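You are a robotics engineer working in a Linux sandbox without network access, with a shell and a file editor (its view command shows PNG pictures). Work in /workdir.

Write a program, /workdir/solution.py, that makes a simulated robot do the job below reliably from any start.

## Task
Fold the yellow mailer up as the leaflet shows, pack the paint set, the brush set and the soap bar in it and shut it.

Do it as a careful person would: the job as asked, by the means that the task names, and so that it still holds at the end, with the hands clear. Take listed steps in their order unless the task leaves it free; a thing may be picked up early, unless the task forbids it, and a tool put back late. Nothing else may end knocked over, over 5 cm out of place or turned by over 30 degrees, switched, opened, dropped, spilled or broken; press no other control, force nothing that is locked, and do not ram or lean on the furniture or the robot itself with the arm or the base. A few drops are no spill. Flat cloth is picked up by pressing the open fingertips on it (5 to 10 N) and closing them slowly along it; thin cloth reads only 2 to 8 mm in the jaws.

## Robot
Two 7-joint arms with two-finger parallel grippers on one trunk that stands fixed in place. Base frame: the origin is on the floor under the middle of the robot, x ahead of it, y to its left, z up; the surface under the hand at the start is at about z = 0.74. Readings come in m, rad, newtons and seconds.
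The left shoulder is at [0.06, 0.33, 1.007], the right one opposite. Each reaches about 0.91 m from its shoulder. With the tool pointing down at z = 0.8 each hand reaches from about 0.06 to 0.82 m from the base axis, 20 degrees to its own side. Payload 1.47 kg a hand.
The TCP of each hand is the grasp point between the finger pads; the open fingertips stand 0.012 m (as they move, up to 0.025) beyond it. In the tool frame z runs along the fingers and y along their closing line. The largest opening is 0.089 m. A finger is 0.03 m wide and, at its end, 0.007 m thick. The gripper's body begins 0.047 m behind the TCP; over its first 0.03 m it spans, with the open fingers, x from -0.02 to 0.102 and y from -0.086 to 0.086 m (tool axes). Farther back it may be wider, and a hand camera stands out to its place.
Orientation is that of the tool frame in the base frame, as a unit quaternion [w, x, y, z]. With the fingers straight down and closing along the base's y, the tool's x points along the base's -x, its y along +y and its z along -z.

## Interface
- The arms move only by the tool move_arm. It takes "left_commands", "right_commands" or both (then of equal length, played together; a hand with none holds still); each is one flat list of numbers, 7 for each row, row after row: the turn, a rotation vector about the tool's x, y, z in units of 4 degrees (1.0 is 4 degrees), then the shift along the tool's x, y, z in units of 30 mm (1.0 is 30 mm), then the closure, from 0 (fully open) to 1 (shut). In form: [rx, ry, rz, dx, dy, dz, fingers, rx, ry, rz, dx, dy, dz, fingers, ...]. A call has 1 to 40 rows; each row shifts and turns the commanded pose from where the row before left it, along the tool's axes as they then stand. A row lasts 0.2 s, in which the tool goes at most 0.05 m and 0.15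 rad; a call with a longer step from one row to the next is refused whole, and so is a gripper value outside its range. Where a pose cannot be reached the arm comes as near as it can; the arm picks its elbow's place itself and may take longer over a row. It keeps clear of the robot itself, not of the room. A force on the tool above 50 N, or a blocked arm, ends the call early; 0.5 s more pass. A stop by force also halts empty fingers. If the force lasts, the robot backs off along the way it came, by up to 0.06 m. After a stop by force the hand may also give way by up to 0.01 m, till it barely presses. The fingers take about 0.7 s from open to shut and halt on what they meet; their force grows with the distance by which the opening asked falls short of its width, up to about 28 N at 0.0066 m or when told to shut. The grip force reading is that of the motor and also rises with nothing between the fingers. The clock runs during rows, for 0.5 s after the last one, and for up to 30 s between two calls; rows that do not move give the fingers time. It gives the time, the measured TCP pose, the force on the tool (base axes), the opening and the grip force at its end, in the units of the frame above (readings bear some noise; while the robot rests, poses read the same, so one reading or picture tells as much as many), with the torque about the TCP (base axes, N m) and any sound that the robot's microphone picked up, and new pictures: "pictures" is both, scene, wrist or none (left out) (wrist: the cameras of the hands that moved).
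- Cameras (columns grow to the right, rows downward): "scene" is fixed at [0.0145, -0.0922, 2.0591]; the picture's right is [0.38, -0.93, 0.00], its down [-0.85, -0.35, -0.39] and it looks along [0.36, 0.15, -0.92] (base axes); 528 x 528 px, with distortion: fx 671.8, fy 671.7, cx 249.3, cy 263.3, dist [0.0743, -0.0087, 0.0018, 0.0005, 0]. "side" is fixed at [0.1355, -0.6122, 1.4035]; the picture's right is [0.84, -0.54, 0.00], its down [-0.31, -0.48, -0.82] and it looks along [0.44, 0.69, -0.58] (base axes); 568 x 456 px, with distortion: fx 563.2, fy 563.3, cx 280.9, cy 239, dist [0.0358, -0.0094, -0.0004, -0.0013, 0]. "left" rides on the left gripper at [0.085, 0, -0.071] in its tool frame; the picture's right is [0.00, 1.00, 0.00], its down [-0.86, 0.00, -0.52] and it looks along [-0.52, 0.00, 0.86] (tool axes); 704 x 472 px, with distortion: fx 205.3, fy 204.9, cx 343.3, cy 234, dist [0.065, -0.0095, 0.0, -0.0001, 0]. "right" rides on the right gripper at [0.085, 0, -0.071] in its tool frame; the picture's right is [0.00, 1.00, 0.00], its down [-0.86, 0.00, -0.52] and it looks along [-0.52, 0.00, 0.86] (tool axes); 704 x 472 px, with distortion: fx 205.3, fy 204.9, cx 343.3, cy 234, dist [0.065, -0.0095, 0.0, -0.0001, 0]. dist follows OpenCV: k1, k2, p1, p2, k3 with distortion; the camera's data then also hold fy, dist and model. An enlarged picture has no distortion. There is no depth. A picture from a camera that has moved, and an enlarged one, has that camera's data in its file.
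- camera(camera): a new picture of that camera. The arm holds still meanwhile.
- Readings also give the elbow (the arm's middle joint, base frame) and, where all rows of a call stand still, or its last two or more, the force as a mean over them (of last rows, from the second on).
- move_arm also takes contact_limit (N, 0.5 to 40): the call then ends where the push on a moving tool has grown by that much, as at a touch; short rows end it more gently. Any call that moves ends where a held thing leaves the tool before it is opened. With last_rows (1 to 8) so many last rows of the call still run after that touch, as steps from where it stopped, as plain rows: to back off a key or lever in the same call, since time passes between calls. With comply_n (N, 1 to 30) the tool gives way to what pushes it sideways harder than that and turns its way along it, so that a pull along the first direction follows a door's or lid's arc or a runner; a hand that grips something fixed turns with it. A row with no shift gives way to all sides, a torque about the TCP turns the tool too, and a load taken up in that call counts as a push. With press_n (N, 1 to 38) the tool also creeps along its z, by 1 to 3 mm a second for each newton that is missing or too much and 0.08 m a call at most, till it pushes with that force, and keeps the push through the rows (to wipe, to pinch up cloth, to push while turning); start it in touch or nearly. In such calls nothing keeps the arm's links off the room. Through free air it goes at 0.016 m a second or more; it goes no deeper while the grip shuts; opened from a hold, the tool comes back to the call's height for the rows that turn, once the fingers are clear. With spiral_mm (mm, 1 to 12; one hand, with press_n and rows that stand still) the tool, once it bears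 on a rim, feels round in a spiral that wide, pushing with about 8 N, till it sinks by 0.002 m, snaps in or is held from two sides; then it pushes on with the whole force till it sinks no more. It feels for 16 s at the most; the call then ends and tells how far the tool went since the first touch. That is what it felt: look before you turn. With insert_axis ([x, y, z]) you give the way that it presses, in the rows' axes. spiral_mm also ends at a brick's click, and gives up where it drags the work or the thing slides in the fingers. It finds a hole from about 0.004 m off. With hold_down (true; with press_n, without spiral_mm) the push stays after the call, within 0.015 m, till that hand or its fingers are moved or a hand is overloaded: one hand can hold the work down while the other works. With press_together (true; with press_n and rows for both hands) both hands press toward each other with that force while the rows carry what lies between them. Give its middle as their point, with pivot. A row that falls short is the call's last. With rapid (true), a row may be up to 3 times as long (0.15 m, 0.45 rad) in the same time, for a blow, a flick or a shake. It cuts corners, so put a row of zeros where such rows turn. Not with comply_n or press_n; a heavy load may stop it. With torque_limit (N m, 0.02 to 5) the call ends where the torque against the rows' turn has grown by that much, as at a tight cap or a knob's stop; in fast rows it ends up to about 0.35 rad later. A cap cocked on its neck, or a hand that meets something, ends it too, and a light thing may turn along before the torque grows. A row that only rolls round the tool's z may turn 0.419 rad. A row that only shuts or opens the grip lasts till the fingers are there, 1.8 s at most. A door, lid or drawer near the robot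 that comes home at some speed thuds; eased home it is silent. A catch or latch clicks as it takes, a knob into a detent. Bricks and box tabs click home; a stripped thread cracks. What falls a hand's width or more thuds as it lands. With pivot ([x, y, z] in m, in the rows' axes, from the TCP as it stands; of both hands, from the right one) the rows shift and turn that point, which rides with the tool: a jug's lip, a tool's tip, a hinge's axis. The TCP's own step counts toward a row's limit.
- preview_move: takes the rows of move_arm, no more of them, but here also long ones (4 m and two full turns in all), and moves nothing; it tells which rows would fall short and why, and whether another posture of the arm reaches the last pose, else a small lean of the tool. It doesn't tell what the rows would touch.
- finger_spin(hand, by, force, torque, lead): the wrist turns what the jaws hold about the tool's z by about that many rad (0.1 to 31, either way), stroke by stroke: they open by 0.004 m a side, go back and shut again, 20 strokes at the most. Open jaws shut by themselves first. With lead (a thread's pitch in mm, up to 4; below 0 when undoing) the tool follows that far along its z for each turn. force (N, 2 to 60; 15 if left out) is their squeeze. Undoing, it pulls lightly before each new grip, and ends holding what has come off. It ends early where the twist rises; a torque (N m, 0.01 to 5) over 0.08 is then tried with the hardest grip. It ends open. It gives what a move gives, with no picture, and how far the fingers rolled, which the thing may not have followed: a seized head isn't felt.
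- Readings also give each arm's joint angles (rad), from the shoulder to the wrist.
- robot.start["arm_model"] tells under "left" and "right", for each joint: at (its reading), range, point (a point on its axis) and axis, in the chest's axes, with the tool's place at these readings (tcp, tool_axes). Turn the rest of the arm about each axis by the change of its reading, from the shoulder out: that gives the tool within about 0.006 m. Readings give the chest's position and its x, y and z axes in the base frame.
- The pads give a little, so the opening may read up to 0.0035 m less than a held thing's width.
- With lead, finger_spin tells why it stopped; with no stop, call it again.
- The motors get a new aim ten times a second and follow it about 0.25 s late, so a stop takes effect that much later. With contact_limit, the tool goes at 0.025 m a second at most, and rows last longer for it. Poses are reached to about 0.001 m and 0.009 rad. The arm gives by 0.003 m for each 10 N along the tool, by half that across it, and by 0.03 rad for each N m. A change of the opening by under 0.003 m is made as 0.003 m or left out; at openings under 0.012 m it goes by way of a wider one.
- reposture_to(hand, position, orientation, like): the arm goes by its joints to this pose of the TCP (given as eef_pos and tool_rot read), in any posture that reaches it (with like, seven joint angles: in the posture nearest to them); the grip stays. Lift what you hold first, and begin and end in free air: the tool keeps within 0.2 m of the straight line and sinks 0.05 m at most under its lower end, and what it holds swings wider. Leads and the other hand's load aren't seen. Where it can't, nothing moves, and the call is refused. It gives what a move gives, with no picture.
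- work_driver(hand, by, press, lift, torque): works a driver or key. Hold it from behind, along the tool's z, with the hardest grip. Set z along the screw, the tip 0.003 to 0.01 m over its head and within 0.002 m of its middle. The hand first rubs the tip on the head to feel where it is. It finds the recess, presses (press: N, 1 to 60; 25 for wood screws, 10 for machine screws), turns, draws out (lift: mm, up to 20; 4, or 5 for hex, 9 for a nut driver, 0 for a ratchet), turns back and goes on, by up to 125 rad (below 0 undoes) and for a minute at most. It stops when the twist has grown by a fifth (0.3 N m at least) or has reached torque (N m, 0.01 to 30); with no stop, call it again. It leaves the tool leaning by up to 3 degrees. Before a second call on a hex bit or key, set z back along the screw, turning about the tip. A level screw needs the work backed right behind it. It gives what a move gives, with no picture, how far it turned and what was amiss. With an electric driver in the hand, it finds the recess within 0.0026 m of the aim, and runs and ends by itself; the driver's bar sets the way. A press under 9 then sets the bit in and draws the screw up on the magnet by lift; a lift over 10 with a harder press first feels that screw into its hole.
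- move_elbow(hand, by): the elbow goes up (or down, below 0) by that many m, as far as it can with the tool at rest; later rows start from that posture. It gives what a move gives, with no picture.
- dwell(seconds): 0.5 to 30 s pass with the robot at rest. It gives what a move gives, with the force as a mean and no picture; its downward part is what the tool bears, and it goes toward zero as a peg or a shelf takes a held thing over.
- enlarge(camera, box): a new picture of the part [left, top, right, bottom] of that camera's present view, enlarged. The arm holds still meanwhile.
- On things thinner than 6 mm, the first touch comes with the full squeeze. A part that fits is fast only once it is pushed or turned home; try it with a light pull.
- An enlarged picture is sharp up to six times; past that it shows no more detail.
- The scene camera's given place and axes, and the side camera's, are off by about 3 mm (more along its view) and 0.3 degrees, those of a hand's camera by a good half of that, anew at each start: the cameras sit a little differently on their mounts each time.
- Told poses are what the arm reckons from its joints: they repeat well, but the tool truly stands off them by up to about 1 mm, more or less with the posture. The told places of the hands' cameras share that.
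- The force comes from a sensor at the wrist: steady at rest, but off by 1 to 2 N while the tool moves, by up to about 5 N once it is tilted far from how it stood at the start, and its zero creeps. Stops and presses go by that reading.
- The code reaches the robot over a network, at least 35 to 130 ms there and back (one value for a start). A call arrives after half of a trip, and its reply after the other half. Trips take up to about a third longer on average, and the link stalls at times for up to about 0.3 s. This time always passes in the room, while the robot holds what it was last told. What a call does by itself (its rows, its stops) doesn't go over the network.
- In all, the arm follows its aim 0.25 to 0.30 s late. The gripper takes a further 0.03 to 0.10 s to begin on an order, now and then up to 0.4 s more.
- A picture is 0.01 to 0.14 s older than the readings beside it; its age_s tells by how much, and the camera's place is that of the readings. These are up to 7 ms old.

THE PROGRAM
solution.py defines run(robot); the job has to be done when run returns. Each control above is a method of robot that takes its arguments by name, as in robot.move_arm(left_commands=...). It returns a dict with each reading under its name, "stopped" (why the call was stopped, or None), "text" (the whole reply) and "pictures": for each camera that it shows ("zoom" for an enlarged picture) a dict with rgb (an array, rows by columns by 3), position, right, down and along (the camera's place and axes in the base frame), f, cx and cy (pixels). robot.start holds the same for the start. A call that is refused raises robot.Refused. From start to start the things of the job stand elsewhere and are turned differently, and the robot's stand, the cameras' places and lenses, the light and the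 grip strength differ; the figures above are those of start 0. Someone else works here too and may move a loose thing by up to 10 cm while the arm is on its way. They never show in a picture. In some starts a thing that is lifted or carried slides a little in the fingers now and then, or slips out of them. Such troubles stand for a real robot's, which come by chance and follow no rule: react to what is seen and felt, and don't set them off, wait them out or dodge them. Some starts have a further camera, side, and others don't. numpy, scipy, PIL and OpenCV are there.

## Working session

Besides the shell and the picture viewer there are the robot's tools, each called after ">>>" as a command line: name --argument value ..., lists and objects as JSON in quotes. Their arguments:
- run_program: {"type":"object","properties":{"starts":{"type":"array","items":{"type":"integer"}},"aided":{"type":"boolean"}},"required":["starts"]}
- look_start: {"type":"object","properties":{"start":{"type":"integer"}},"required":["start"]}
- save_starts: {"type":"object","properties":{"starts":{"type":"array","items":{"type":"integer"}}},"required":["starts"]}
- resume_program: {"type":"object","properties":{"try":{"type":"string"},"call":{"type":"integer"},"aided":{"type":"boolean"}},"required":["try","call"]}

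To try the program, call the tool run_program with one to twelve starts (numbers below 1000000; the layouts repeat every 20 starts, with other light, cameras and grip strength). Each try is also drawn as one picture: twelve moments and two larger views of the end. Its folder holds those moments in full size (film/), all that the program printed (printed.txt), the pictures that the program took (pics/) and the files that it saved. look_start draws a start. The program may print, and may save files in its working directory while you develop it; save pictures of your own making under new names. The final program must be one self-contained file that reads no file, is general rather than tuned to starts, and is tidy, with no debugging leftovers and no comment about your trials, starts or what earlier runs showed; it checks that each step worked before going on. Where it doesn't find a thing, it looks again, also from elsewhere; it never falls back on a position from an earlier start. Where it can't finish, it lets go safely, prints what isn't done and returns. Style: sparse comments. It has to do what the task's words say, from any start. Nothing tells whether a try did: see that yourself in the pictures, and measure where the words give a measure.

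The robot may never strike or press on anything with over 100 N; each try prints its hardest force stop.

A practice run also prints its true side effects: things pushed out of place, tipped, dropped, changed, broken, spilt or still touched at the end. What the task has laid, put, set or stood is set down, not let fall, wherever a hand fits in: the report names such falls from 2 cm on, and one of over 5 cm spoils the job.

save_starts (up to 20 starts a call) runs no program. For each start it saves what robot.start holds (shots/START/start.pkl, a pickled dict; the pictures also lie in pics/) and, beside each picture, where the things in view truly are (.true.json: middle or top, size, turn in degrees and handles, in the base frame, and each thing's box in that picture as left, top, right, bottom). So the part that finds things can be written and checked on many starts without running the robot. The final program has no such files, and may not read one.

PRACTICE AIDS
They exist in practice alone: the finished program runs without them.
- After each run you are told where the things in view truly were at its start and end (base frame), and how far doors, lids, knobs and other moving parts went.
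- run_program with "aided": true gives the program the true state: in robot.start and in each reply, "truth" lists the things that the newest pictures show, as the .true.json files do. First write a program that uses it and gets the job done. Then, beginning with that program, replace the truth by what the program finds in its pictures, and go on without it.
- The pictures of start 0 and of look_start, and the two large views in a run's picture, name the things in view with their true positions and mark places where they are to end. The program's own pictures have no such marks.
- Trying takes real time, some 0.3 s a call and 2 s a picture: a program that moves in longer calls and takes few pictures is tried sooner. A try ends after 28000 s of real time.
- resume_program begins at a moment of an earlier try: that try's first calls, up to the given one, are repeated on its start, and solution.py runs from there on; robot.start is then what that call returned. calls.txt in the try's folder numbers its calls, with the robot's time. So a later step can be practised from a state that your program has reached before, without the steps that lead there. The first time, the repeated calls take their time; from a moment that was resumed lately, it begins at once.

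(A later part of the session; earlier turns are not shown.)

```bash
cd /workdir && sed -n 1,420p src/job.py
```

```text
class Worker(Arms):
    """Moves and looks, with poses given in the mailer's frame."""

    def __init__(self, robot):
        super().__init__(robot)
        self.sight = Sight()
        self.box, self.loose, self.views = None, {}, []
        self.folds = dict.fromkeys(self.sight.mailer.panels, 0)

    def shoot(self, names=CAMERAS):
        return [self.sight.view(name, self.call("camera", camera=name)["pictures"][name]) for name in names]

    def expect(self, folds, spread=12):
        self.folds.update(folds)
        self.loose.update(dict.fromkeys(folds, spread))

    def look(self, options=({},)):
        """Finds the mailer; the options are other ways in which it may be folded."""
        self.views = self.shoot()
        loose = {**self.loose, **{name: 8 for folds in options for name in folds}}
        found = self.sight.follow(self.views, self.box, [{**self.folds, **folds} for folds in options], loose)
        need(found, "the mailer isn't seen as it should be")
        (self.box, self.folds), self.loose = found, {}

    def move(self, hand, path, **how):
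        path = path if isinstance(path, list) else [path]
        return self.go(**{hand: [self.box @ p for p in path]}, **how)

    def approach(self, hand, pose, by=25, height=HIGH, speed=60):
        self.travel(hand, (self.box @ pose).back(by), height)
        self.move(hand, pose, speed=speed)

    def hover(self, hand, pose, height=HIGH):
        """Goes to a pose near the loose mailer and makes sure that it still stands there."""
        for _ in range(4):
            before = self.box
            self.travel(hand, before @ pose, height)
            self.look()
            if apart(before, self.box) < 15:
                return self.move(hand, pose)
        raise Trouble("the mailer keeps moving")

    def pinch(self, hand, pose, what):
        self.move(hand, pose.opened(0), rest=4)
        need(1.5 < self.gap(hand) < 5, f"the {what} isn't in the {hand} hand")
        self.holding.add(hand)

    def leave(self, hand, by=60, gap=None):
        self.holding.discard(hand)
        if gap is not None:
            self.go(**{hand: self.aimed[hand].opened(gap)}, rest=1)
        self.go(**{hand: self.aimed[hand].back(by)}, speed=120)

    def park(self, hand):
        self.travel(hand, resting(hand))
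        if np.abs(np.subtract(self.last[hand + "_joint angles"], REST)).max() > 0.5:
            self.unwind(hand)

    def press(self, hand, force, pull=None):
        """Presses down; with pull, it also draws toward the robot with that force."""
        for _ in range(4):
            felt = self.force(hand)
            missing = vec(0 if pull is None else pull - felt[0], 0, max(0, force - felt[2]))
            if np.linalg.norm(missing) > 3:
                self.go(**{hand: self.aimed[hand].moved(-missing / (2, 2, 2.8))}, speed=20, rest=1)

    def let_go(self):
        """Frees the hands after a mishap: what is carried is set down, and the hand that holds the mailer down leaves last."""
        for hand in sorted(SIDE, key=lambda hand: (self.force(hand)[2] > 6, hand in self.holding, self.aimed[hand].p[2])):
            carrying = self.holding == {hand} and self.gap(hand) > 1.5 and self.last[hand + "_grip_force"] > 4
            self.holding.discard(hand)
            drop = self.aimed[hand].p[2] - (0 if self.gap(hand) > 20 else 40)
            with suppress(Trouble):
                if carrying and drop > 0:
                    self.go(**{hand: self.aimed[hand].moved(-Z * drop)}, speed=25, options={"contact_limit": 4})
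                if self.aimed[hand].p[2] < HIGH - 20:
                    self.leave(hand, 80, min(OPEN, self.gap(hand) + 16) if self.gap(hand) > 1 else None)
        for hand in SIDE:
            with suppress(Trouble):
                self.park(hand)

    def attempt(self, step, arguments, options):
        """Does a step; after a mishap it looks at what has become of the mailer and tries again."""
        for tries in range(5):
            try:
                if tries:
                    self.expect({name: angle for name, angle in self.folds.items() if angle > 10}, 8)
                    self.look([{}] + options)
                getattr(self, step)(*arguments)
                return True
            except Trouble as trouble:
                print(f"{step.replace('_', ' ')}: {trouble}")
                self.let_go()
        return False


class Packer(Worker):
    """Finds the table and the things to pack, and carries them."""

    def survey(self):
        first = [self.sight.view(name, self.robot.start["pictures"][name]) for name in CAMERAS]
        found = self.sight.follow(first, None, [self.folds], {})
        self.box = found[0] if found else None
        for hand in SIDE:
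            self.park(hand)
        self.look()
        self.sight.correct(first, self.sight.drift)
        views = self.views + first
        self.edge = self.sight.front_edge(views)
        need(self.edge, "the table's edge isn't seen")
        self.ground = grid((550, 0), (450, 750), 5)
        bare = np.any([view.above(view.table, self.ground) for view in views], 0) & (self.ground[..., 0] > self.edge)
        self.bare = cv2.medianBlur(bare.astype(np.uint8), 5)
        self.brink = flat(max(self.edge + 82, 323), 0, 0)
        self.bench = flat(np.clip(520, self.edge + 95, self.edge + 300), 0, 0)
        self.midway = flat(min(self.bench.p[0], self.edge + 135), 0, 0)
        self.items = {name: self.sight.item(views, name) for name in ITEMS}
        for name in ITEMS:
            self.items[name] = self.items[name] or self.seek(name)

    def inside(self, place):
        return (np.abs(self.box.inverse() @ place.p)[:2] < (62, 93)).all()

    def check_items(self):
        """Takes the items' places from the last look; one that lies outside the mailer counts as not packed."""
        for name in ITEMS:
            seen = self.sight.item(self.views, name)
            if seen and (name in self.items or not self.inside(seen)):
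                self.items[name] = seen

    def seek(self, name):
        spot = self.sight.item(self.shoot(), name)
        for x, y in ((420, 400), (420, -400), (600, 300), (600, -300)):
            if spot is None:
                hand = "left" if y > 0 else "right"
                self.travel(hand, Pose([x, y, HIGH], aim(-Z, X), OPEN))
                spot = self.sight.item(self.shoot(["scene", hand]), name)
                self.park(hand)
        need(spot, f"the {name} isn't seen")
        return spot

    def patch(self, *shapes):
        """The cells of the table's map that lie within the hulls of some sets of points."""
        cells = np.zeros_like(self.bare)
        for points in shapes:
            corners = np.rint((points - self.ground[0, 0])[:, 1::-1] / 5).astype(np.int32)
            cv2.fillConvexPoly(cells, cv2.convexHull(corners), 1)
        return cells > 0

    def footprint(self, name, margin):
        half = vec(*ITEMS[name][:2], 0) / 2 + margin
        return self.patch(self.items[name] @ (half * [(1, 1, 0), (1, -1, 0), (-1, -1, 0), (-1, 1, 0)]))

    def work_area(self, dragging):
        shapes = [[(place.p[0] + u, v, 0) for place in (self.midway, self.bench) for u in (-130, 190) for v in (-335, 335)]]
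        if dragging:
            places = [between(self.box, self.brink, t) for t in np.linspace(0, 1, 8)] + [self.midway]
            shapes += [place @ (self.sight.mailer.points * 1.05) for place in places]
        return self.patch(*map(np.array, shapes))

    def item_grip(self, name):
        """The hand for an item, the item's frame with x toward the camera, the grip in it and a sideways lean."""
        spot, (_, width, height) = self.items[name], ITEMS[name]
        hand = "left" if spot.p[1] > 0 else "right"
        choices = []
        for place in (spot, spot @ flat(0, 0, 180)):
            twist = abs(wrap(place.heading - bearing(spot.p - SHOULDER[hand])))
            camera = place @ (X * 110)
            crowded = camera[0] > self.edge + 470 and abs(camera[1]) < 400 or self.inside(spot) and camera[0] > self.box.p[0] + 30
            for pitch in range(-30, 31, 5):
                for roll in range(-8, 9, 4):
                    tip = max(height - 9, 3 + 16 * sin(abs(pitch)) + 45 * sin(abs(roll)))
                    grip, lean = Pose(Z * tip, turn(Y, pitch) @ aim(-Z, X), width + 24), about(Z * tip, X, roll)
                    if np.linalg.norm(wrist_from_shoulder(hand, place @ lean @ grip)) < REACH:
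                        cost = abs(pitch) + 3 * abs(roll) + twist / 100 + 500 * (twist > 160) + 100 * crowded
                        choices.append((cost, len(choices), place, grip, lean))
        need(choices, f"the {name} is out of reach")
        return hand, *min(choices)[2:]

    def take(self, name):
        """Lifts an item a little; returns the hand and its grip in the item's frame."""
        width = ITEMS[name][1]
        for _ in range(5):
            hand, place, grip, lean = self.item_grip(name)
            self.travel(hand, (place @ lean @ grip).back(70))
            seen = self.sight.item(self.shoot([hand]), name, place.p[:2], (200, 200))
            if seen is None:
                self.park(hand)
                self.items[name] = self.seek(name)
                continue
            self.items[name] = seen
            if np.linalg.norm(seen.p - place.p) > 25 or abs(wrap(seen.heading - place.heading, 180)) > 15:
                continue
            pose = flat(*seen.p[:2], place.heading + wrap(seen.heading - place.heading, 180)) @ lean @ grip
            self.go(**{hand: pose.back(28)}, speed=70)
            if not self.go(**{hand: pose}, speed=25, options={"contact_limit": 8}):
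                self.go(**{hand: pose.opened(width - 3)}, rest=4)
                self.go(**{hand: self.aimed[hand].moved(Z * 30)}, speed=80, rest=1)
                if self.carries(hand, name):
                    self.holding.add(hand)
                    return hand, grip.opened(width - 3)
            self.note("missed", hand)
            self.leave(hand, 60, grip.gap)
        raise Trouble(f"the {name} couldn't be picked up")

    def carries(self, hand, name):
        return abs(self.gap(hand) - ITEMS[name][1]) < 2 and self.last[hand + "_grip_force"] > 4

    def set_down(self, hand, name, pose):
        self.go(**{hand: pose.moved(Z * 12)}, speed=80)
        for force in (3, 6):
            self.go(**{hand: pose.moved(-Z * 3)}, speed=12, options={"contact_limit": force})
            need(self.carries(hand, name), f"the {name} has left the hand")
            if self.pose(hand).p[2] < pose.p[2] + 4:
                break
        need(self.pose(hand).p[2] < pose.p[2] + 9, f"the {name} doesn't go all the way down")
        self.note("down " + name, hand)
        self.leave(hand, 30, ITEMS[name][1] + 6)

    def stow(self, name, area):
        """Sets an item down beside the area where the mailer is folded."""
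        length, width, _ = ITEMS[name]
        hand, grip = self.take(name)
        taken = np.any([area] + [self.footprint(other, 25) for other in self.items if other != name], 0)
        free = (self.bare | self.footprint(name, 15)) & ~taken
        room = cv2.erode(free.astype(np.uint8), np.ones((length // 5 + 8, width // 5 + 8)), borderValue=0) > 0
        room &= np.abs(np.linalg.norm((self.ground - SHOULDER[hand])[..., :2], axis=2) - 440) < 160
        room &= self.ground[..., 1] * SIDE[hand] > 0
        need(room.any(), f"there is no room for the {name}")
        spots = self.ground[room]
        spot = flat(*spots[np.linalg.norm(spots - self.bench.p - SIDE[hand] * Y * 410, axis=1).argmin(), :2], 0)
        self.travel(hand, (spot @ grip).moved(Z * 30), 42)
        self.set_down(hand, name, spot @ grip)
        self.items[name] = spot
        self.park(hand)

    def in_the_way(self, dragging):
        area = self.work_area(dragging)
        return [name for name in self.items if (area & self.footprint(name, 5)).any()]

    def too_far(self, name):
        return self.item_grip(name)[2].R[2, 2] > -0.999

    def clear(self, dragging=False):
        self.check_items()
        for name in self.items:
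            if name in self.in_the_way(dragging) or self.too_far(name):
                self.stow(name, self.work_area(dragging))

    def pack(self, name):
        self.check_items()
        if name not in self.items:
            return
        if self.too_far(name):
            self.stow(name, self.work_area(False))
        hand, grip = self.take(name)
        side = SIDE[hand]
        u, v, z, heading = {"soap bar": (-8, -20, 0, 180), "paint set": (0, 18, 0, 180), "brush set": (-14, 0, 18, 90 * side)}[name]
        start = self.box.inverse() @ self.aimed[hand]
        if self.inside(self.aimed[hand]):
            heading = start.heading + wrap(heading - start.heading, 180)
        place = flat(u, v, heading).moved(Z * (CARD + z))
        R = (place @ grip).R
        if not self.inside(self.aimed[hand]):
            self.move(hand, Pose([start.p[0], side * max(start.p[1] * side, 290), 42], start.R))
            self.travel(hand, self.box @ Pose([-20, 280 * side, 45], aim(-Z, side * Y)), 45)
            self.hover(hand, Pose([-20, 215 * side, 45], R), 45)
            grip = self.grip_seen(hand, name, grip)
            self.move(hand, [Pose([-20, 190 * side, 90], R), Pose([u - 10, v, 90], R), (place @ grip).moved(Z * (68 - z))], speed=120)
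        self.set_down(hand, name, self.box @ place @ grip)
        del self.items[name]
        if name == "soap bar":
            # Pushed aside, it leaves room for the fingers that bring the paint set.
            self.move(hand, [Pose([u, 22, 36], R, 0), Pose([u, 22, 10], R), Pose([u, -13, 10], R), Pose([u, -5, 10], R)], speed=40)
        self.move(hand, Pose([-30, 0, 150], R))
        self.park(hand)
        self.look()
        self.check_items()
        need(name not in self.items, f"the {name} lies outside the mailer")

    def grip_seen(self, hand, name, grip):
        """The grip, corrected by how far the item has slid along the jaws."""
        held = self.pose(hand) @ grip.inverse()
        seen = self.sight.item([view for view in self.views if view.name == hand], name, held.p[:2], (120, 120), held.p[2])
        slid = (held.inverse() @ seen.p)[0] if seen else 0
        self.note(f"slid {seen and held.inverse() @ seen.p} true {TR.get(name) and held.inverse() @ (vec(*TR[name]['centre']) * 1e3 - Z * 740)}")
        return grip.moved(-X * slid * (abs(slid) > 4))


class Folder(Packer):
    def at_brink(self, slack=0):
        off = self.box.p - self.brink.p
        return abs(off[0]) < 4 + slack and abs(off[1]) < 15 + slack and abs(self.box.heading) < 3 + slack / 2

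    def drag(self):
        """Slides and turns the blank toward the table's edge under the fingertips of both hands."""
        before, askew = self.box, wrap(self.box.heading, 90)
        twist = np.clip(-before.heading, -55 - askew, 55 - askew)
        goal = between(before, self.brink, -twist / before.heading if twist else 1)
        first = spots = drag_spots(round(before.heading / 90))
        touch = lambda places, z: {hand: [drag_touch(place @ spots[hand]).moved(Z * z) for place in places] for hand in SIDE}
        for hand, poses in touch([before], 40).items():
            self.travel(hand, poses[0])
        self.look()
        if apart(before, self.box) > 15 or self.in_the_way(True):
            return
        self.go(**touch([self.box], 6), speed=80)
        self.go(**touch([self.box], -4.5), speed=25, rest=1)
        for _ in range(5):
            way = apart(self.box, goal)
            self.go(**touch([between(self.box, goal, t) for t in steps(0, 1 + 2 / (way + 5), 40 / (way + 1))], -4.5), speed=80, rest=1)
            self.note("dragged", *SIDE)
            self.box = goal
            self.look()
            spots = {hand: self.box.inverse() @ self.aimed[hand].p for hand in SIDE}
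            near = self.at_brink() if apart(goal, self.brink) < 1 else apart(self.box, goal) < 30
            if near or max(np.linalg.norm((spots[hand] - first[hand])[:2]) for hand in SIDE) > 35:
                break
        self.go(**{hand: self.aimed[hand].moved(Z * 60) for hand in SIDE}, speed=120)

    def bring_to_edge(self):
        """Brings the blank's front wall over the table's edge; the left hand ends up holding the blank down."""
        for _ in range(10):
            self.clear(True)
            if not self.at_brink():
                self.drag()
                for hand in SIDE:
                    self.park(hand)
                if not self.at_brink():
                    continue
            self.hover("left", blank_hold().moved(Z * 40))
            self.move("left", blank_hold().moved(Z * 6), speed=80)
            self.move("left", blank_hold().moved(-Z * 3.5), speed=25, rest=1)
            self.press("left", 18, 2)
            self.look()
            if self.at_brink(4):
                return
            self.leave("left", 40)
        raise Trouble("the mailer can't be brought to the table's edge")

    def scoop_front(self):
        self.bring_to_edge()
        self.approach("right", scoop(0, -9), 40, 200, 80)
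        self.move("right", scoop(0, 2), speed=25)
        self.move("right", [scoop(a, 2 if a <= 30 else 1) for a in steps(0, 65, 5)], speed=40)
        self.note("scooped", *SIDE)
        self.move("right", [front_grip(65, -42, gap=8), front_grip(65, -42)], speed=30, rest=2)
        self.leave("left", 40)
        self.pinch("right", front_grip(65, -42), "front wall")
        self.park("left")

    def raise_front(self):
        angle = max(65, self.folds["front"])
        if angle > 65:
            self.take_front("right", angle, self.box, 0)
        else:
            self.scoop_front()
        self.box = (self.midway if self.midway.p[0] < 450 else self.brink).moved(Z * 1.5)
        self.move("right", front_grip(angle, -42), speed=80)
        self.move("right", [front_grip(a, -42) for a in steps(angle, 136, 7)], speed=80)
        self.dwell(25)
        self.move("right", [front_grip(a, -42) for a in steps(136, 80, 7)], speed=80)
        self.expect({"front": 80}, 3)
        self.look()

    def raise_back(self):
        if "right" not in self.holding:
            if self.folds["back"] > 68:
                return
            self.take_front("right", 80, self.midway, 0)
        grip = self.box.inverse() @ self.aimed["right"]
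        carry = lambda a: self.box @ hung(a) @ about(FRONT, Y, -0.3 * a) @ grip
        self.go(right=[carry(a) for a in steps(0, 36, 4)], speed=120)
        self.approach("left", hung(36) @ back_grip(0, 50), 90, speed=80)
        self.pinch("left", hung(36) @ back_grip(0), "back wall")
        down = steps(36, 0, 3)
        self.go(right=[carry(a) for a in down], left=[self.box @ hung(a) @ back_grip(78 * (1 - a / 36)) for a in down], speed=100)
        self.leave("right", 60, 30)
        self.travel("right", self.box @ Pose([-60, -300, 200], aim(-Z, -Y)), 200)
        self.park("right")
        self.move("left", [pitched((a - 78) * 0.2) @ back_grip(a) for a in steps(78, 136, 6)], speed=100)
        self.dwell(25)
        self.move("left", [pitched(max(0, a - 90) * 0.25) @ back_grip(a) for a in steps(136, 88, 6)], speed=100)
        self.leave("left", 100, 40)
        self.park("left")
        self.expect({"front": 80, "back": 78})
        self.look()
        need(self.folds["back"] > 68, "the back wall doesn't stay up")

    def take_front(self, hand, angle, place, lean=12):
        """Takes the mailer by its front wall and slides it to a place."""
        side = SIDE[hand]
        grip = front_grip(angle, 42 * side, lean=lean, gap=40, side=side)
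        self.hover(hand, grip.back(60))
        self.move(hand, grip, speed=120)
        self.pinch(hand, grip, "front wall")
        self.box = place
        self.move(hand, grip.opened(0), speed=80)

    def fold_ears(self, hand):
        side, holder = SIDE[hand], OTHER[hand]
        self.clear()
        self.take_front(holder, 84, self.bench)
        for end, most in ((1, 157), (-1, 150)):
            self.approach(hand, ear_push(side, end, -20).moved(X * end * 7), 60, HIGH if end > 0 else 100, 100)
            self.move(hand, [ear_push(side, end, a) for a in steps(-20, most, 12)], speed=70, rest=10)
            eased = ear_push(side, end, most - 30)
            self.move(hand, [eased, eased.back(70)], speed=100)
        self.park(hand)
        self.leave(holder, 60, 30)
        self.park(holder)
        self.expect({hand + " front ear": 83, hand + " back ear": 83, "front": 80, "back": 73}, 10)
        self.look()
        need(min(self.folds[f"{hand} {end} ear"] for end in ("front", "back")) > 68, f"the {hand} ears don't stay in")

    def crease_side(self, far):
        """Rolls the mailer onto a side flap, so that the flap stays off the table afterwards."""
        hand, side = OTHER[far], SIDE[far]
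```

```bash
cd /workdir && sed -n 420,535p src/job.py; cat src/main.py src/dev.py src/fold.py
```

```text
        hand, side = OTHER[far], SIDE[far]
        self.take_front(hand, np.clip(self.folds["front"], 84, 88), self.bench)
        grip = self.box.inverse() @ self.aimed[hand]
        rolls = [about(vec(0, 93 * side, 0), -side * X, a).moved(-side * Y * a * 1.7) @ grip for a in np.linspace(0, 60, 9)]
        self.move(hand, rolls[1:], speed=120, rest=5)
        self.move(hand, rolls[-2::-1], speed=120)
        self.leave(hand, 60, 30)
        self.expect({far + " outer": 27})

    def lock_tabs(self, hand):
        """Swings the inner wall's tabs over their slots; rocking the eased jaws works them in."""
        side = SIDE[hand]
        self.move(hand, [side_roll(side, 155), side_pinch(side, 33, -5)], speed=40)
        self.note("low", hand)
        self.move(hand, [side_pinch(side, *s) for s in ((29, -4), (25, -2), (21, -1), (17, 0), (13, 0), (8, 0), (0, 0))], rest=3)
        self.note("pinched", hand)
        rocking = [side_jaws(side, (-7, height), lean, 14) for height, lean in ((8, -6), (8, -6), (5, -11), (5, -11), (5, -11), (3, -3))]
        for _ in range(4 if self.gap(hand) < 14 else 0):
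            caught = self.clicks
            self.move(hand, rocking, spin=4, rest=1)
            self.note("swept", hand)
            if caught:
                break

    def roll_side(self, hand):
        side, holder = SIDE[hand], OTHER[hand]
        rolled = self.folds[hand + " top"] + self.folds[hand + " inner"] > 70
        self.clear()
        if self.folds[hand + " outer"] < 15:
            self.crease_side(hand)
        self.hover(holder, floor_hold(-side).back(80), 100)
        self.move(holder, floor_hold(-side).back(10), speed=80)
        self.move(holder, floor_hold(-side), speed=25)
        self.press(holder, 18)
        first = side_raise(side, 10).moved(side * Y * 30)
        if rolled:
            first = side_roll(side, 60).opened(OPEN).moved(side * Y * 60 * cos(self.folds[hand + " outer"]))
        self.go(**{hand: self.aimed[hand].opened(first.gap)})
        self.reposture(hand, self.box @ first.moved(Z * 150 + side * Y * 30), [-1.6, 1.3, 1.2, 2.45, -0.7, 0.7, -2.9])
        self.move(hand, first.moved(Z * 25))
        self.move(hand, [first] + [side_raise(side, a) for a in np.arange(10, 91, 10) if not rolled], speed=70)
        self.move(hand, [side_roll(side, a) for a in steps(50 if rolled else 0, 85, 10)], speed=40)
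        if self.folds[holder + " inner"] < 45:
            self.travel(holder, self.box @ ear_press(-side, 0).moved(Z * 5), 90)
            self.move(holder, [ear_press(-side, t) for t in np.linspace(0, 1, 6)], speed=15)
            self.press(holder, 14)
        self.move(hand, [side_roll(side, a) for a in steps(85, 145, 10)], speed=40)
        self.clicks = 0
        for _ in range(2):
            self.lock_tabs(hand)
            if self.clicks:
                break
        self.move(hand, side_pinch(side, 32, 0, 12).moved(side * Y * 8), speed=30)
        self.leave(hand, 70)
        self.leave(holder, 70)
        if not self.clicks:
            self.check_side(hand)
        self.move(hand, [Pose([-4, 89 * side, z], DOWN, 0) for z in (82, 80, 78, 76, 66)], speed=30)
        self.press(hand, 27)
        self.note("seated", hand)
        need(self.clicks or self.pose(hand).p[2] < 66.4, f"the {hand} wall's tabs aren't in their slots")
        self.leave(hand, 50)
        self.park(holder)
        self.park(hand)
        self.check_side(hand)

    def check_side(self, hand):
        self.expect({name: angle for name, angle in self.folds.items() if "ear" in name}, 5)
        self.look([side_locked(hand), side_sprung(hand)])
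        need(self.folds[hand + " outer"] > 80, f"the {hand} wall has sprung open")

    def fold_wings(self):
        lid = self.folds["lid"]
        grips = {hand: wing_grip(side, self.folds[hand + " wing"], lid, 50) for hand, side in SIDE.items()}
        self.travel("right", self.box @ grips["right"].back(70))
        self.hover("left", grips["left"].back(70))
        self.move("right", grips["right"].back(70))
        self.go(**{hand: self.box @ grip for hand, grip in grips.items()}, speed=70)
        self.go(**{hand: self.aimed[hand].opened(0) for hand in SIDE}, rest=4)
        need(all(1.5 < self.gap(hand) < 5 for hand in SIDE), "the lid's wings aren't in the hands")
        states = lambda wing: [(wing + (94 - wing) * t, lid) for t in steps(0, 1, 0.085)] + [(94, a) for a in steps(lid, 57, 5)]
        self.go(**{hand: [self.box @ wing_grip(side, *s) for s in states(self.folds[hand + " wing"])] for hand, side in SIDE.items()}, speed=80)
        self.dwell(20)
        self.go(**{hand: self.aimed[hand].opened(16) for hand in SIDE}, rest=1)
        self.go(**{hand: self.aimed[hand].back(50) for hand in SIDE}, speed=80)
        for hand in SIDE:
            self.park(hand)
        self.expect({"lid": 32, "left wing": 86, "right wing": 86})
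        self.look()
        need(min(self.folds[hand + " wing"] for hand in SIDE) > 75, "the lid's wings aren't in the mailer")

    def shut_lid(self):
        self.hover("right", rim_hold(-1).back(30))
        self.move("right", rim_hold(-1), speed=25)
        self.press("right", 16)
        lid = self.folds["lid"]
        self.approach("left", tuck_grip(lid, 0, 70), 70, speed=100)
        self.pinch("left", tuck_grip(lid, 0), "tuck flap")
        self.move("left", [tuck_grip(lid + (45 - lid) * a / 87, a) for a in steps(0, 87, 8)], speed=80)
        self.dwell(12)
        self.move("left", [tuck_grip(lid + (45 - lid) * (a - 52) / 35, a) for a in steps(87, 52, 8)], speed=80)
        self.leave("left", 60, 30)
        self.travel("left", self.box @ tuck_reach(15))
        self.move("left", [tuck_reach(a) for a in steps(15, 55, 8)], speed=60)
        self.move("left", [tuck_jaws(55, a) for a in steps(55, 113, 8)], speed=40)
        self.note("tuck", "left")
        self.move("left", [tuck_jaws(a, 113) for a in steps(55, 68, 3)], speed=30)
        self.move("left", [lid_push(a) for a in np.linspace(68, 93, 6)], speed=30, rest=1)
        self.note("shut", "left")
        self.dwell(20)
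        for hand in SIDE:
            self.leave(hand, 40)
            self.park(hand)
        self.expect({"lid": 90, "tuck": 89, "left wing": 89, "right wing": 89}, 8)
        self.look([{}, {"lid": 60, "tuck": 60}, {"lid": 80, "tuck": 60}])
        need(self.folds["lid"] > 86, "the lid doesn't stay shut")


def plan():
    """The steps: what each one does, its method and arguments, and the folds that a mishap in it may leave."""
    yield "find the mailer and the things to pack", "survey", (), []
    yield "raise the front wall", "raise_front", (), [{"front": a} for a in (0, 45, 80)]
    yield "raise the back wall", "raise_back", (), [{"back": a} for a in (0, 40, 78)]
    for hand in ("left", "right"):
        ears = [{hand + " back ear": back, hand + " front ear": front} for back, front in ((0, 0), (45, 0), (83, 0), (83, 45), (83, 83))]
        yield f"fold the {hand} ears in", "fold_ears", (hand,), ears
    for hand in ("right", "left"):
        walls = [side_wall(hand, *angles) for angles in ((0, 0, 0), (27, 0, 0), (50, 20, 20))]
        yield f"roll the {hand} wall over and lock it", "roll_side", (hand,), walls + [side_sprung(hand), side_locked(hand)]
    for name in ITEMS:
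        yield f"pack the {name}", "pack", (name,), []
    wings = [{"lid": lid, "left wing": wing, "right wing": wing} for lid, wing in ((0, 0), (0, 45), (30, 50), (32, 86))]
    yield "fold the lid's wings in", "fold_wings", (), wings
    yield "tuck the lid in", "shut_lid", (), [{"lid": lid, "tuck": tuck} for lid, tuck in ((32, 0), (32, 55), (60, 60), (90, 89))]


def run(robot):
    folder = Folder(robot)
    todo = list(plan())
    while todo and folder.attempt(*todo[0][1:]):
        todo.pop(0)
    print("Not done: " + "; ".join(step[0] for step in todo) if todo else "The mailer is packed and shut.")


import pickle, time, builtins
_LOG = open('log.txt', 'w', buffering=1)
def print(*a, **k):
    builtins.print(*a, **k, file=_LOG)
    if str(a[0]).startswith(('TROUBLE', '== done', 'Not done')): builtins.print(*a, **k)
np.set_printoptions(precision=1, suppress=True, linewidth=200)
JOINTS = [False]; HI = np.array([3.054, 2.06, 3.054, 3.16, 3.054, 3.1, 3.054]); LO = -np.array([3.054, 2.02, 3.054, 0.05, 3.054, 1.66, 3.054])
VERB = [False]; NC = [0]; TR = {}; NOW = {}; BASE = [0]
def _log(s, hands, stopped):
    for h in hands:
        m = s.pose(h); a = s.aimed[h]; e = m.tcp() - a.tcp(); ea = np.degrees(Rotation.from_matrix(a.R.T @ m.R).magnitude())
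        for l in s.last['text'].split('\n'):
            if l.startswith(h + ' hand') and 'stopped' not in l: print(f' #{NC[0]}', l[:190], np.array(s.last[h + '_joint angles']))
        q = np.array(s.last[h + '_joint angles']); near = (np.minimum(q - LO, HI - q) < 0.2).any()
        if near or JOINTS[0]: print(f' #{NC[0]} {h[0]} q', np.array2string(q, precision=2))
        if VERB[0] or stopped and 'as much as' not in stopped or np.linalg.norm(e) > 12 and s.force(h)[2] < 25 or ea > 4:
            print(f" #{NC[0]} t{s.last['clock']:.0f} {h[0]} {m.p} e{e} a{ea:.1f} F{s.force(h)} g{s.gap(h):.1f} {(stopped or '')[:110]}")
Arms.log = _log
_call = Arms.call
def _c(s, name, **kw):
    r = _call(s, name, **kw); NC[0] += 1; _take(r)
    if name == 'reposture_to' and (JOINTS[0] or kw['like'] == REST): print(f' #{NC[0]} reposture', kw['hand'], np.array(r[kw['hand'] + '_joint angles']))
    for l in r.get('text', '').split('\n'):
        if re.search('sound|click|thud|crack|heard', l): print(f' #{NC[0]} SOUND', l[:150])
    return r
def _take(r):
    for t in r.get('truth') or []:
        n = t['name'].replace('yellow mailer ', ''); TR[n] = t
        if 'now' in t: NOW[n] = t['now']
Arms.call = _c
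def _name(n): return n.replace(' wall', '').replace('lid wing', 'wing').replace(' flap', '')
def _sh(n): return ''.join(w[0] for w in n.split()) if ' ' in n else n
def _truth():
    if 'yellow mailer' not in TR: return None
    m = TR['yellow mailer']; return flat(m['centre'][0] * 1e3, m['centre'][1] * 1e3, m['yaw'] + 90)
def _angles(folds=None):
    return ' '.join(f"{_sh(_name(n))}:{a:.0f}" + (f"/{folds.get(_name(n), 0):.0f}" if folds and abs(folds.get(_name(n), 0) - a) > 3 else '') for n, a in sorted(NOW.items()) if (abs(a) > 2 and abs(a - 90) > 2.5) or folds and abs(folds.get(_name(n), 0) - a) > 3)
_look = Worker.look
def _l(s, *a, **k):
    NOW.clear(); TR.pop('yellow mailer', None); before = (s.box, dict(s.folds), dict(s.loose), s.sight.drift.copy(), s.sight.trust.copy())
    try: return _look(s, *a, **k)
    finally:
        t = _truth(); b = s.box or flat(0, 0, 0)
        pickle.dump(dict(pictures={v.name: v.picture for v in s.views}, box=before[0] and (before[0].p, before[0].heading), folds=before[1], loose=before[2], drift=before[3], trust=before[4], cloth=s.sight.cloth,
                         truth=t and (t.p, t.heading), now={_name(n): a for n, a in NOW.items()}), open(f'look_{NC[0]:03d}.pkl', 'wb'))
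        print(f'  look #{NC[0]} {s.sight.share:.2f} {vec(*b.p[:2], b.heading)}', *([] if t is None else ['err', vec(*(b.p - t.p)[:2], wrap(b.heading - t.heading)), 'tilt %d' % TR['yellow mailer']['tilt'] if TR['yellow mailer']['tilt'] else '', _angles(s.folds)]))
Worker.look = _l
PEEK = [False]
def _tab(hand):
    N = {_name(n): a for n, a in NOW.items()}
    if not all(f'{hand} {p}' in N for p in ('outer', 'top', 'inner')): return ''
    a = np.cumsum([N[f'{hand} {p}'] for p in ('outer', 'top', 'inner')]); L = vec(63, 7, 63.8)
    return f'TAB v{93 + L @ cos(a):.1f} z{1.3 + L @ sin(a):.1f}'
def _note(s, tag, *hands):
    more = []
    if PEEK[0]:
        NOW.clear(); s.call('camera', camera='scene')
        for h in hands[:1]: s.call('camera', camera=h)
        t = _truth(); more = [t and vec(*t.p[:2], t.heading), ' '.join(f"{_sh(_name(n))}:{a:.1f}" for n, a in sorted(NOW.items()) if abs(a) > 2), _tab(hands[0]) if hands else '']; keep(s)
    print('  ', tag, f'#{NC[0]}', *[f"{h[0]} {(s.box.inverse() @ s.pose(h)).p} g{s.gap(h):.1f} F{s.force(h)}" for h in hands], *more)
Arms.note = _note
def _pack(v):
    if isinstance(v, Pose): return ('Pose', v.p, v.R, v.gap)
    return {k: _pack(x) for k, x in v.items()} if isinstance(v, dict) else v
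def _unpack(v):
    if isinstance(v, tuple) and len(v) == 4 and isinstance(v[0], str): return Pose(*v[1:])
    return {k: _unpack(x) for k, x in v.items()} if isinstance(v, dict) else v
def keep(A):
    d = {k: _pack(v) for k, v in vars(A).items() if k not in ('robot', 'last', 'sight', 'views')}
    pickle.dump((d, A.sight.drift, A.sight.trust, A.sight.cloth), open(f'state_{NC[0]:03d}.pkl', 'wb'))
def restore(A, run, call):
    import glob
    d, A.sight.drift, A.sight.trust, A.sight.cloth = pickle.load(open(glob.glob(f'/workdir/runs/{run}*/state_{call:03d}.pkl')[0], 'rb'))
    vars(A).update({k: _unpack(v) for k, v in d.items()}); NC[0] = call
def stages(A, first=0, last=99):
    for i, s in list(enumerate(plan()))[first:last + 1]:
        keep(A); print(f'== {i} {s[1:3]} #{NC[0]} t{A.last["clock"]:.0f}', time.strftime('%M:%S'))
        if not A.attempt(*s[1:]): return print('Not done', s[0], NC[0])
    keep(A); print('== done', NC[0], 'mishaps', MISHAPS)
MISHAPS = []
_let = Worker.let_go
def _lg(s):
    import sys
    e = sys.exc_info()[1]; MISHAPS.append(f'#{NC[0]} {str(e)[:50]}'); print('  MISHAP', f'#{NC[0]}', *[f'{h[0]} {s.pose(h).p} g{s.gap(h):.1f} F{s.force(h)} {np.array(s.last[h + "_joint angles"])}' for h in SIDE])
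    NOW.clear(); s.shoot(); print('   truly', _angles(), *[f"{n} {vec(*TR[n]['centre']) * 1e3 - Z * 740}" for n in ITEMS if n in TR]); keep(s)
    _let(s)
Worker.let_go = _lg
def preview(A, hand, poses):
    t = [A.aimed[hand]] + poses
    r = A.robot.preview_move(**{hand + '_commands': [x for a, b in zip(t, t[1:]) for x in A.row(a, b)]})
    return r['text'] if isinstance(r, dict) else str(r)
def run(robot):
    A = Folder(robot)
    try: trial(A)
    except (Trouble, robot.Refused) as e:
        print('TROUBLE', f'#{NC[0]}', e, *[np.array(A.last[h + '_joint angles']) for h in SIDE]); NOW.clear(); A.shoot(); print(_angles())


FRONT = vec(-61.5, 0, CARD / 2)
BACK = vec(61.5, 0, CARD / 2)


def front_grip(angle, v, height=33, lean=0, gap=0, side=-1):
    """A hand astride the front wall, in the mailer's frame."""
    up = -X * cos(angle) + Z * sin(angle)
    return Pose(FRONT + up * height + Y * v, aim(-up * cos(lean) - side * Y * sin(lean), side * Y), gap)


def drag_spots(quarter):
    """Two points far apart on the blank, for the left and the right hand, after so many quarter turns."""
    spots = [(270, 0, 0), (-90, 0, 0)] if quarter % 2 else [(10, 190, 0), (10, -190, 0)]
    return dict(zip(SIDE, np.array(spots if quarter % 4 < 2 else spots[::-1], float)))


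def drag_touch(point):
    """Shut fingertips on a point of the blank, in the table's frame."""
    R = aim(X * np.clip((point[0] - 480) / 600, -0.25, 0.4) - Z, X)
    return Pose([*point[:2], CARD + leading(R, Z)], R, 0)


def blank_hold():
    return Pose([25, 40, CARD], aim(-Z - X * 0.2, X), 70)


def scoop(angle, push):
    """The right hand's lower finger under the rim of the front wall, which overhangs the table."""
    R, gap = front_grip(65, 0).R, 88 - angle * 0.9
    rim = FRONT + 63 * (Z * sin(angle) - X * cos(angle)) - Y * 42
    return Pose(rim + R[:, 2] * 24 + (X * sin(65) + Z * cos(65)) * (gap / 2 + push), R, gap)


def hung(angle):
    """The front crease is lifted and the tuck flap stays on the table."""
    return about(FRONT, Y, angle).moved(Z * 362.5 * sin(angle))


def back_grip(angle, gap=0):
    """The left hand astride the back wall's corner, over the ear, in the mailer's frame."""
    up = X * cos(angle) + Z * sin(angle)
    return Pose(BACK + up * 57 + Y * 77, aim(-Y * cos(11) - up * sin(11), up), gap)


def pitched(angle):
    return about(vec(-61.5, 0, 0), -Y, angle)


def leading(R, toward):
    """How far the corner of the shut fingertips stands out in a direction."""
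    return np.abs(toward @ R[:, :2]) @ [16, 7]


def ear_push(side, end, angle, wall=80):
    """Shut fingertips against an ear's outer face; end is -1 at the front wall and 1 at the back wall."""
    up = end * X * cos(wall) + Z * sin(wall)
    inward = -end * X * sin(wall) + Z * cos(wall)
    along = side * Y * cos(angle) + inward * sin(angle)
    outer = side * Y * sin(angle) - inward * cos(angle)
    R = aim(-Z - side * Y * 0.8 + X * max(end, 0) * min(angle + 20, 120) / 300, side * Y)
    touch = vec(end * 61.5, side * 90.3, CARD / 2) + up * 17 + along * 45
    return Pose(touch + outer * (leading(R, outer) + CARD / 2), R, 0)


def side_wall(hand, *angles):
    return {f"{hand} {part}": angle for part, angle in zip(("outer", "top", "inner"), angles)}


def side_locked(hand):
    return {**side_wall(hand, 90, 90, 90), "front": 89, "back": 89, hand + " front ear": 90, hand + " back ear": 90}


def side_sprung(hand):
    return side_wall(hand, 50, 45, 66)


def floor_hold(side):
    return Pose([-7, 37 * side, CARD], aim(-Z - side * Y * 0.17, side * Y), 30)


def side_jaws(side, inner, lean, gap):
    """Jaws across a side wall; inner is the inner finger's tip, as (outward, up) from the floor's crease."""
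    out = side * Y
    across = out * cos(lean) - Z * sin(lean)
    tip = vec(-6, 93 * side, CARD / 2) + out * inner[0] + Z * inner[1]
    return Pose(tip + across * gap / 2, aim(-out * sin(lean) - Z * cos(lean), -X), gap)


def side_raise(side, angle):
    lean = np.interp(angle, [20, 90], [50, 45])
    return side_jaws(side, (113 * cos(angle) + 7 * sin(angle), 113 * sin(angle) - 7 * cos(angle)), lean, 0)


def side_roll(side, angle):
    lean = np.interp(angle, [60, 90, 120, 150, 175], [45, 30, 15, 5, 0])
    off = CARD / 2 + 7 * max(0, cos(angle + lean))
    inner = (-7 * sin(angle / 2) - 46 * sin(angle) + off * cos(angle), 63 + 7 * cos(angle / 2) + 46 * cos(angle) + off * sin(angle))
    outer = np.interp(angle, [60, 90, 150, 175], [10, 6, 5, 1.5])
    return side_jaws(side, inner, lean, max(0, outer - inner[0]) / cos(lean))


def ear_press(side, part):
    return Pose([5 - 5 * part, 95 * side, 68 - 16 * part], aim(-Z, side * Y), 58 - 30 * part)


def side_pinch(side, gap, lean, height=8):
    """The outer finger lies against the outer wall and the inner one bears on the inner wall's foot."""
    return side_jaws(side, (min(2 - gap - 40 * sin(lean), -3.3 - gap / 2), height + gap * sin(lean)), lean, gap)


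LID = vec(61.5, 0, 63 + CARD / 2)


def lid_frame(angle):
    """x runs from the lid's hinge to its front, z out of its outer face; the angle is 0 upright and 90 shut."""
    along = Z * cos(angle) - X * sin(angle)
    return Pose(LID, np.column_stack([along, -Y, np.cross(along, -Y)]))


def wing_grip(side, fold, lid, gap=0):
    frame = lid_frame(lid)
    along, outer = frame.R[:, 0], frame.R[:, 2]
    out = side * Y * cos(fold) - outer * sin(fold)
    return Pose(LID + side * Y * 82.7 + along * 85 + out * 28, aim(-along * cos(11) - out * sin(11), -out), gap)


def tuck_frame(lid, fold):
    return Pose(lid_frame(lid) @ vec(119.5, 0, 0), lid_frame(lid + fold).R)


def tuck_grip(lid, fold, gap=0):
    return tuck_frame(lid, fold) @ Pose([32, -60, 0], aim(Y, -X), gap)


def tuck_jaws(lid, fold):
    """One fingertip on the lid and the other on the tuck flap."""
    back = lid_frame(lid) @ vec(86, -48, CARD / 2)
    front = tuck_frame(lid, fold) @ vec(38, -48, CARD / 2)
    return Pose((back + front) / 2, aim(np.cross(back - front, -Y), -Y), np.linalg.norm(back - front))


def tuck_reach(lid):
    """The same jaws on their way down, the front fingertip over the tuck flap."""
    tip = lambda a: tuck_frame(a, 55) @ vec(38, 0, 0)
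    return tuck_jaws(55, 55).moved(tip(lid) - tip(55))


def lid_push(lid):
    across = turn(Y, np.interp(lid, [68, 85], [-30, -8])) @ X
    return Pose(lid_frame(lid) @ vec(86, -48, CARD / 2) - across * 33, aim(np.cross(across, -Y), -Y), 66)


def rim_hold(side):
    return Pose([0, 104 * side, 62], aim(-Z - side * Y * 0.33, side * Y), OPEN)
```

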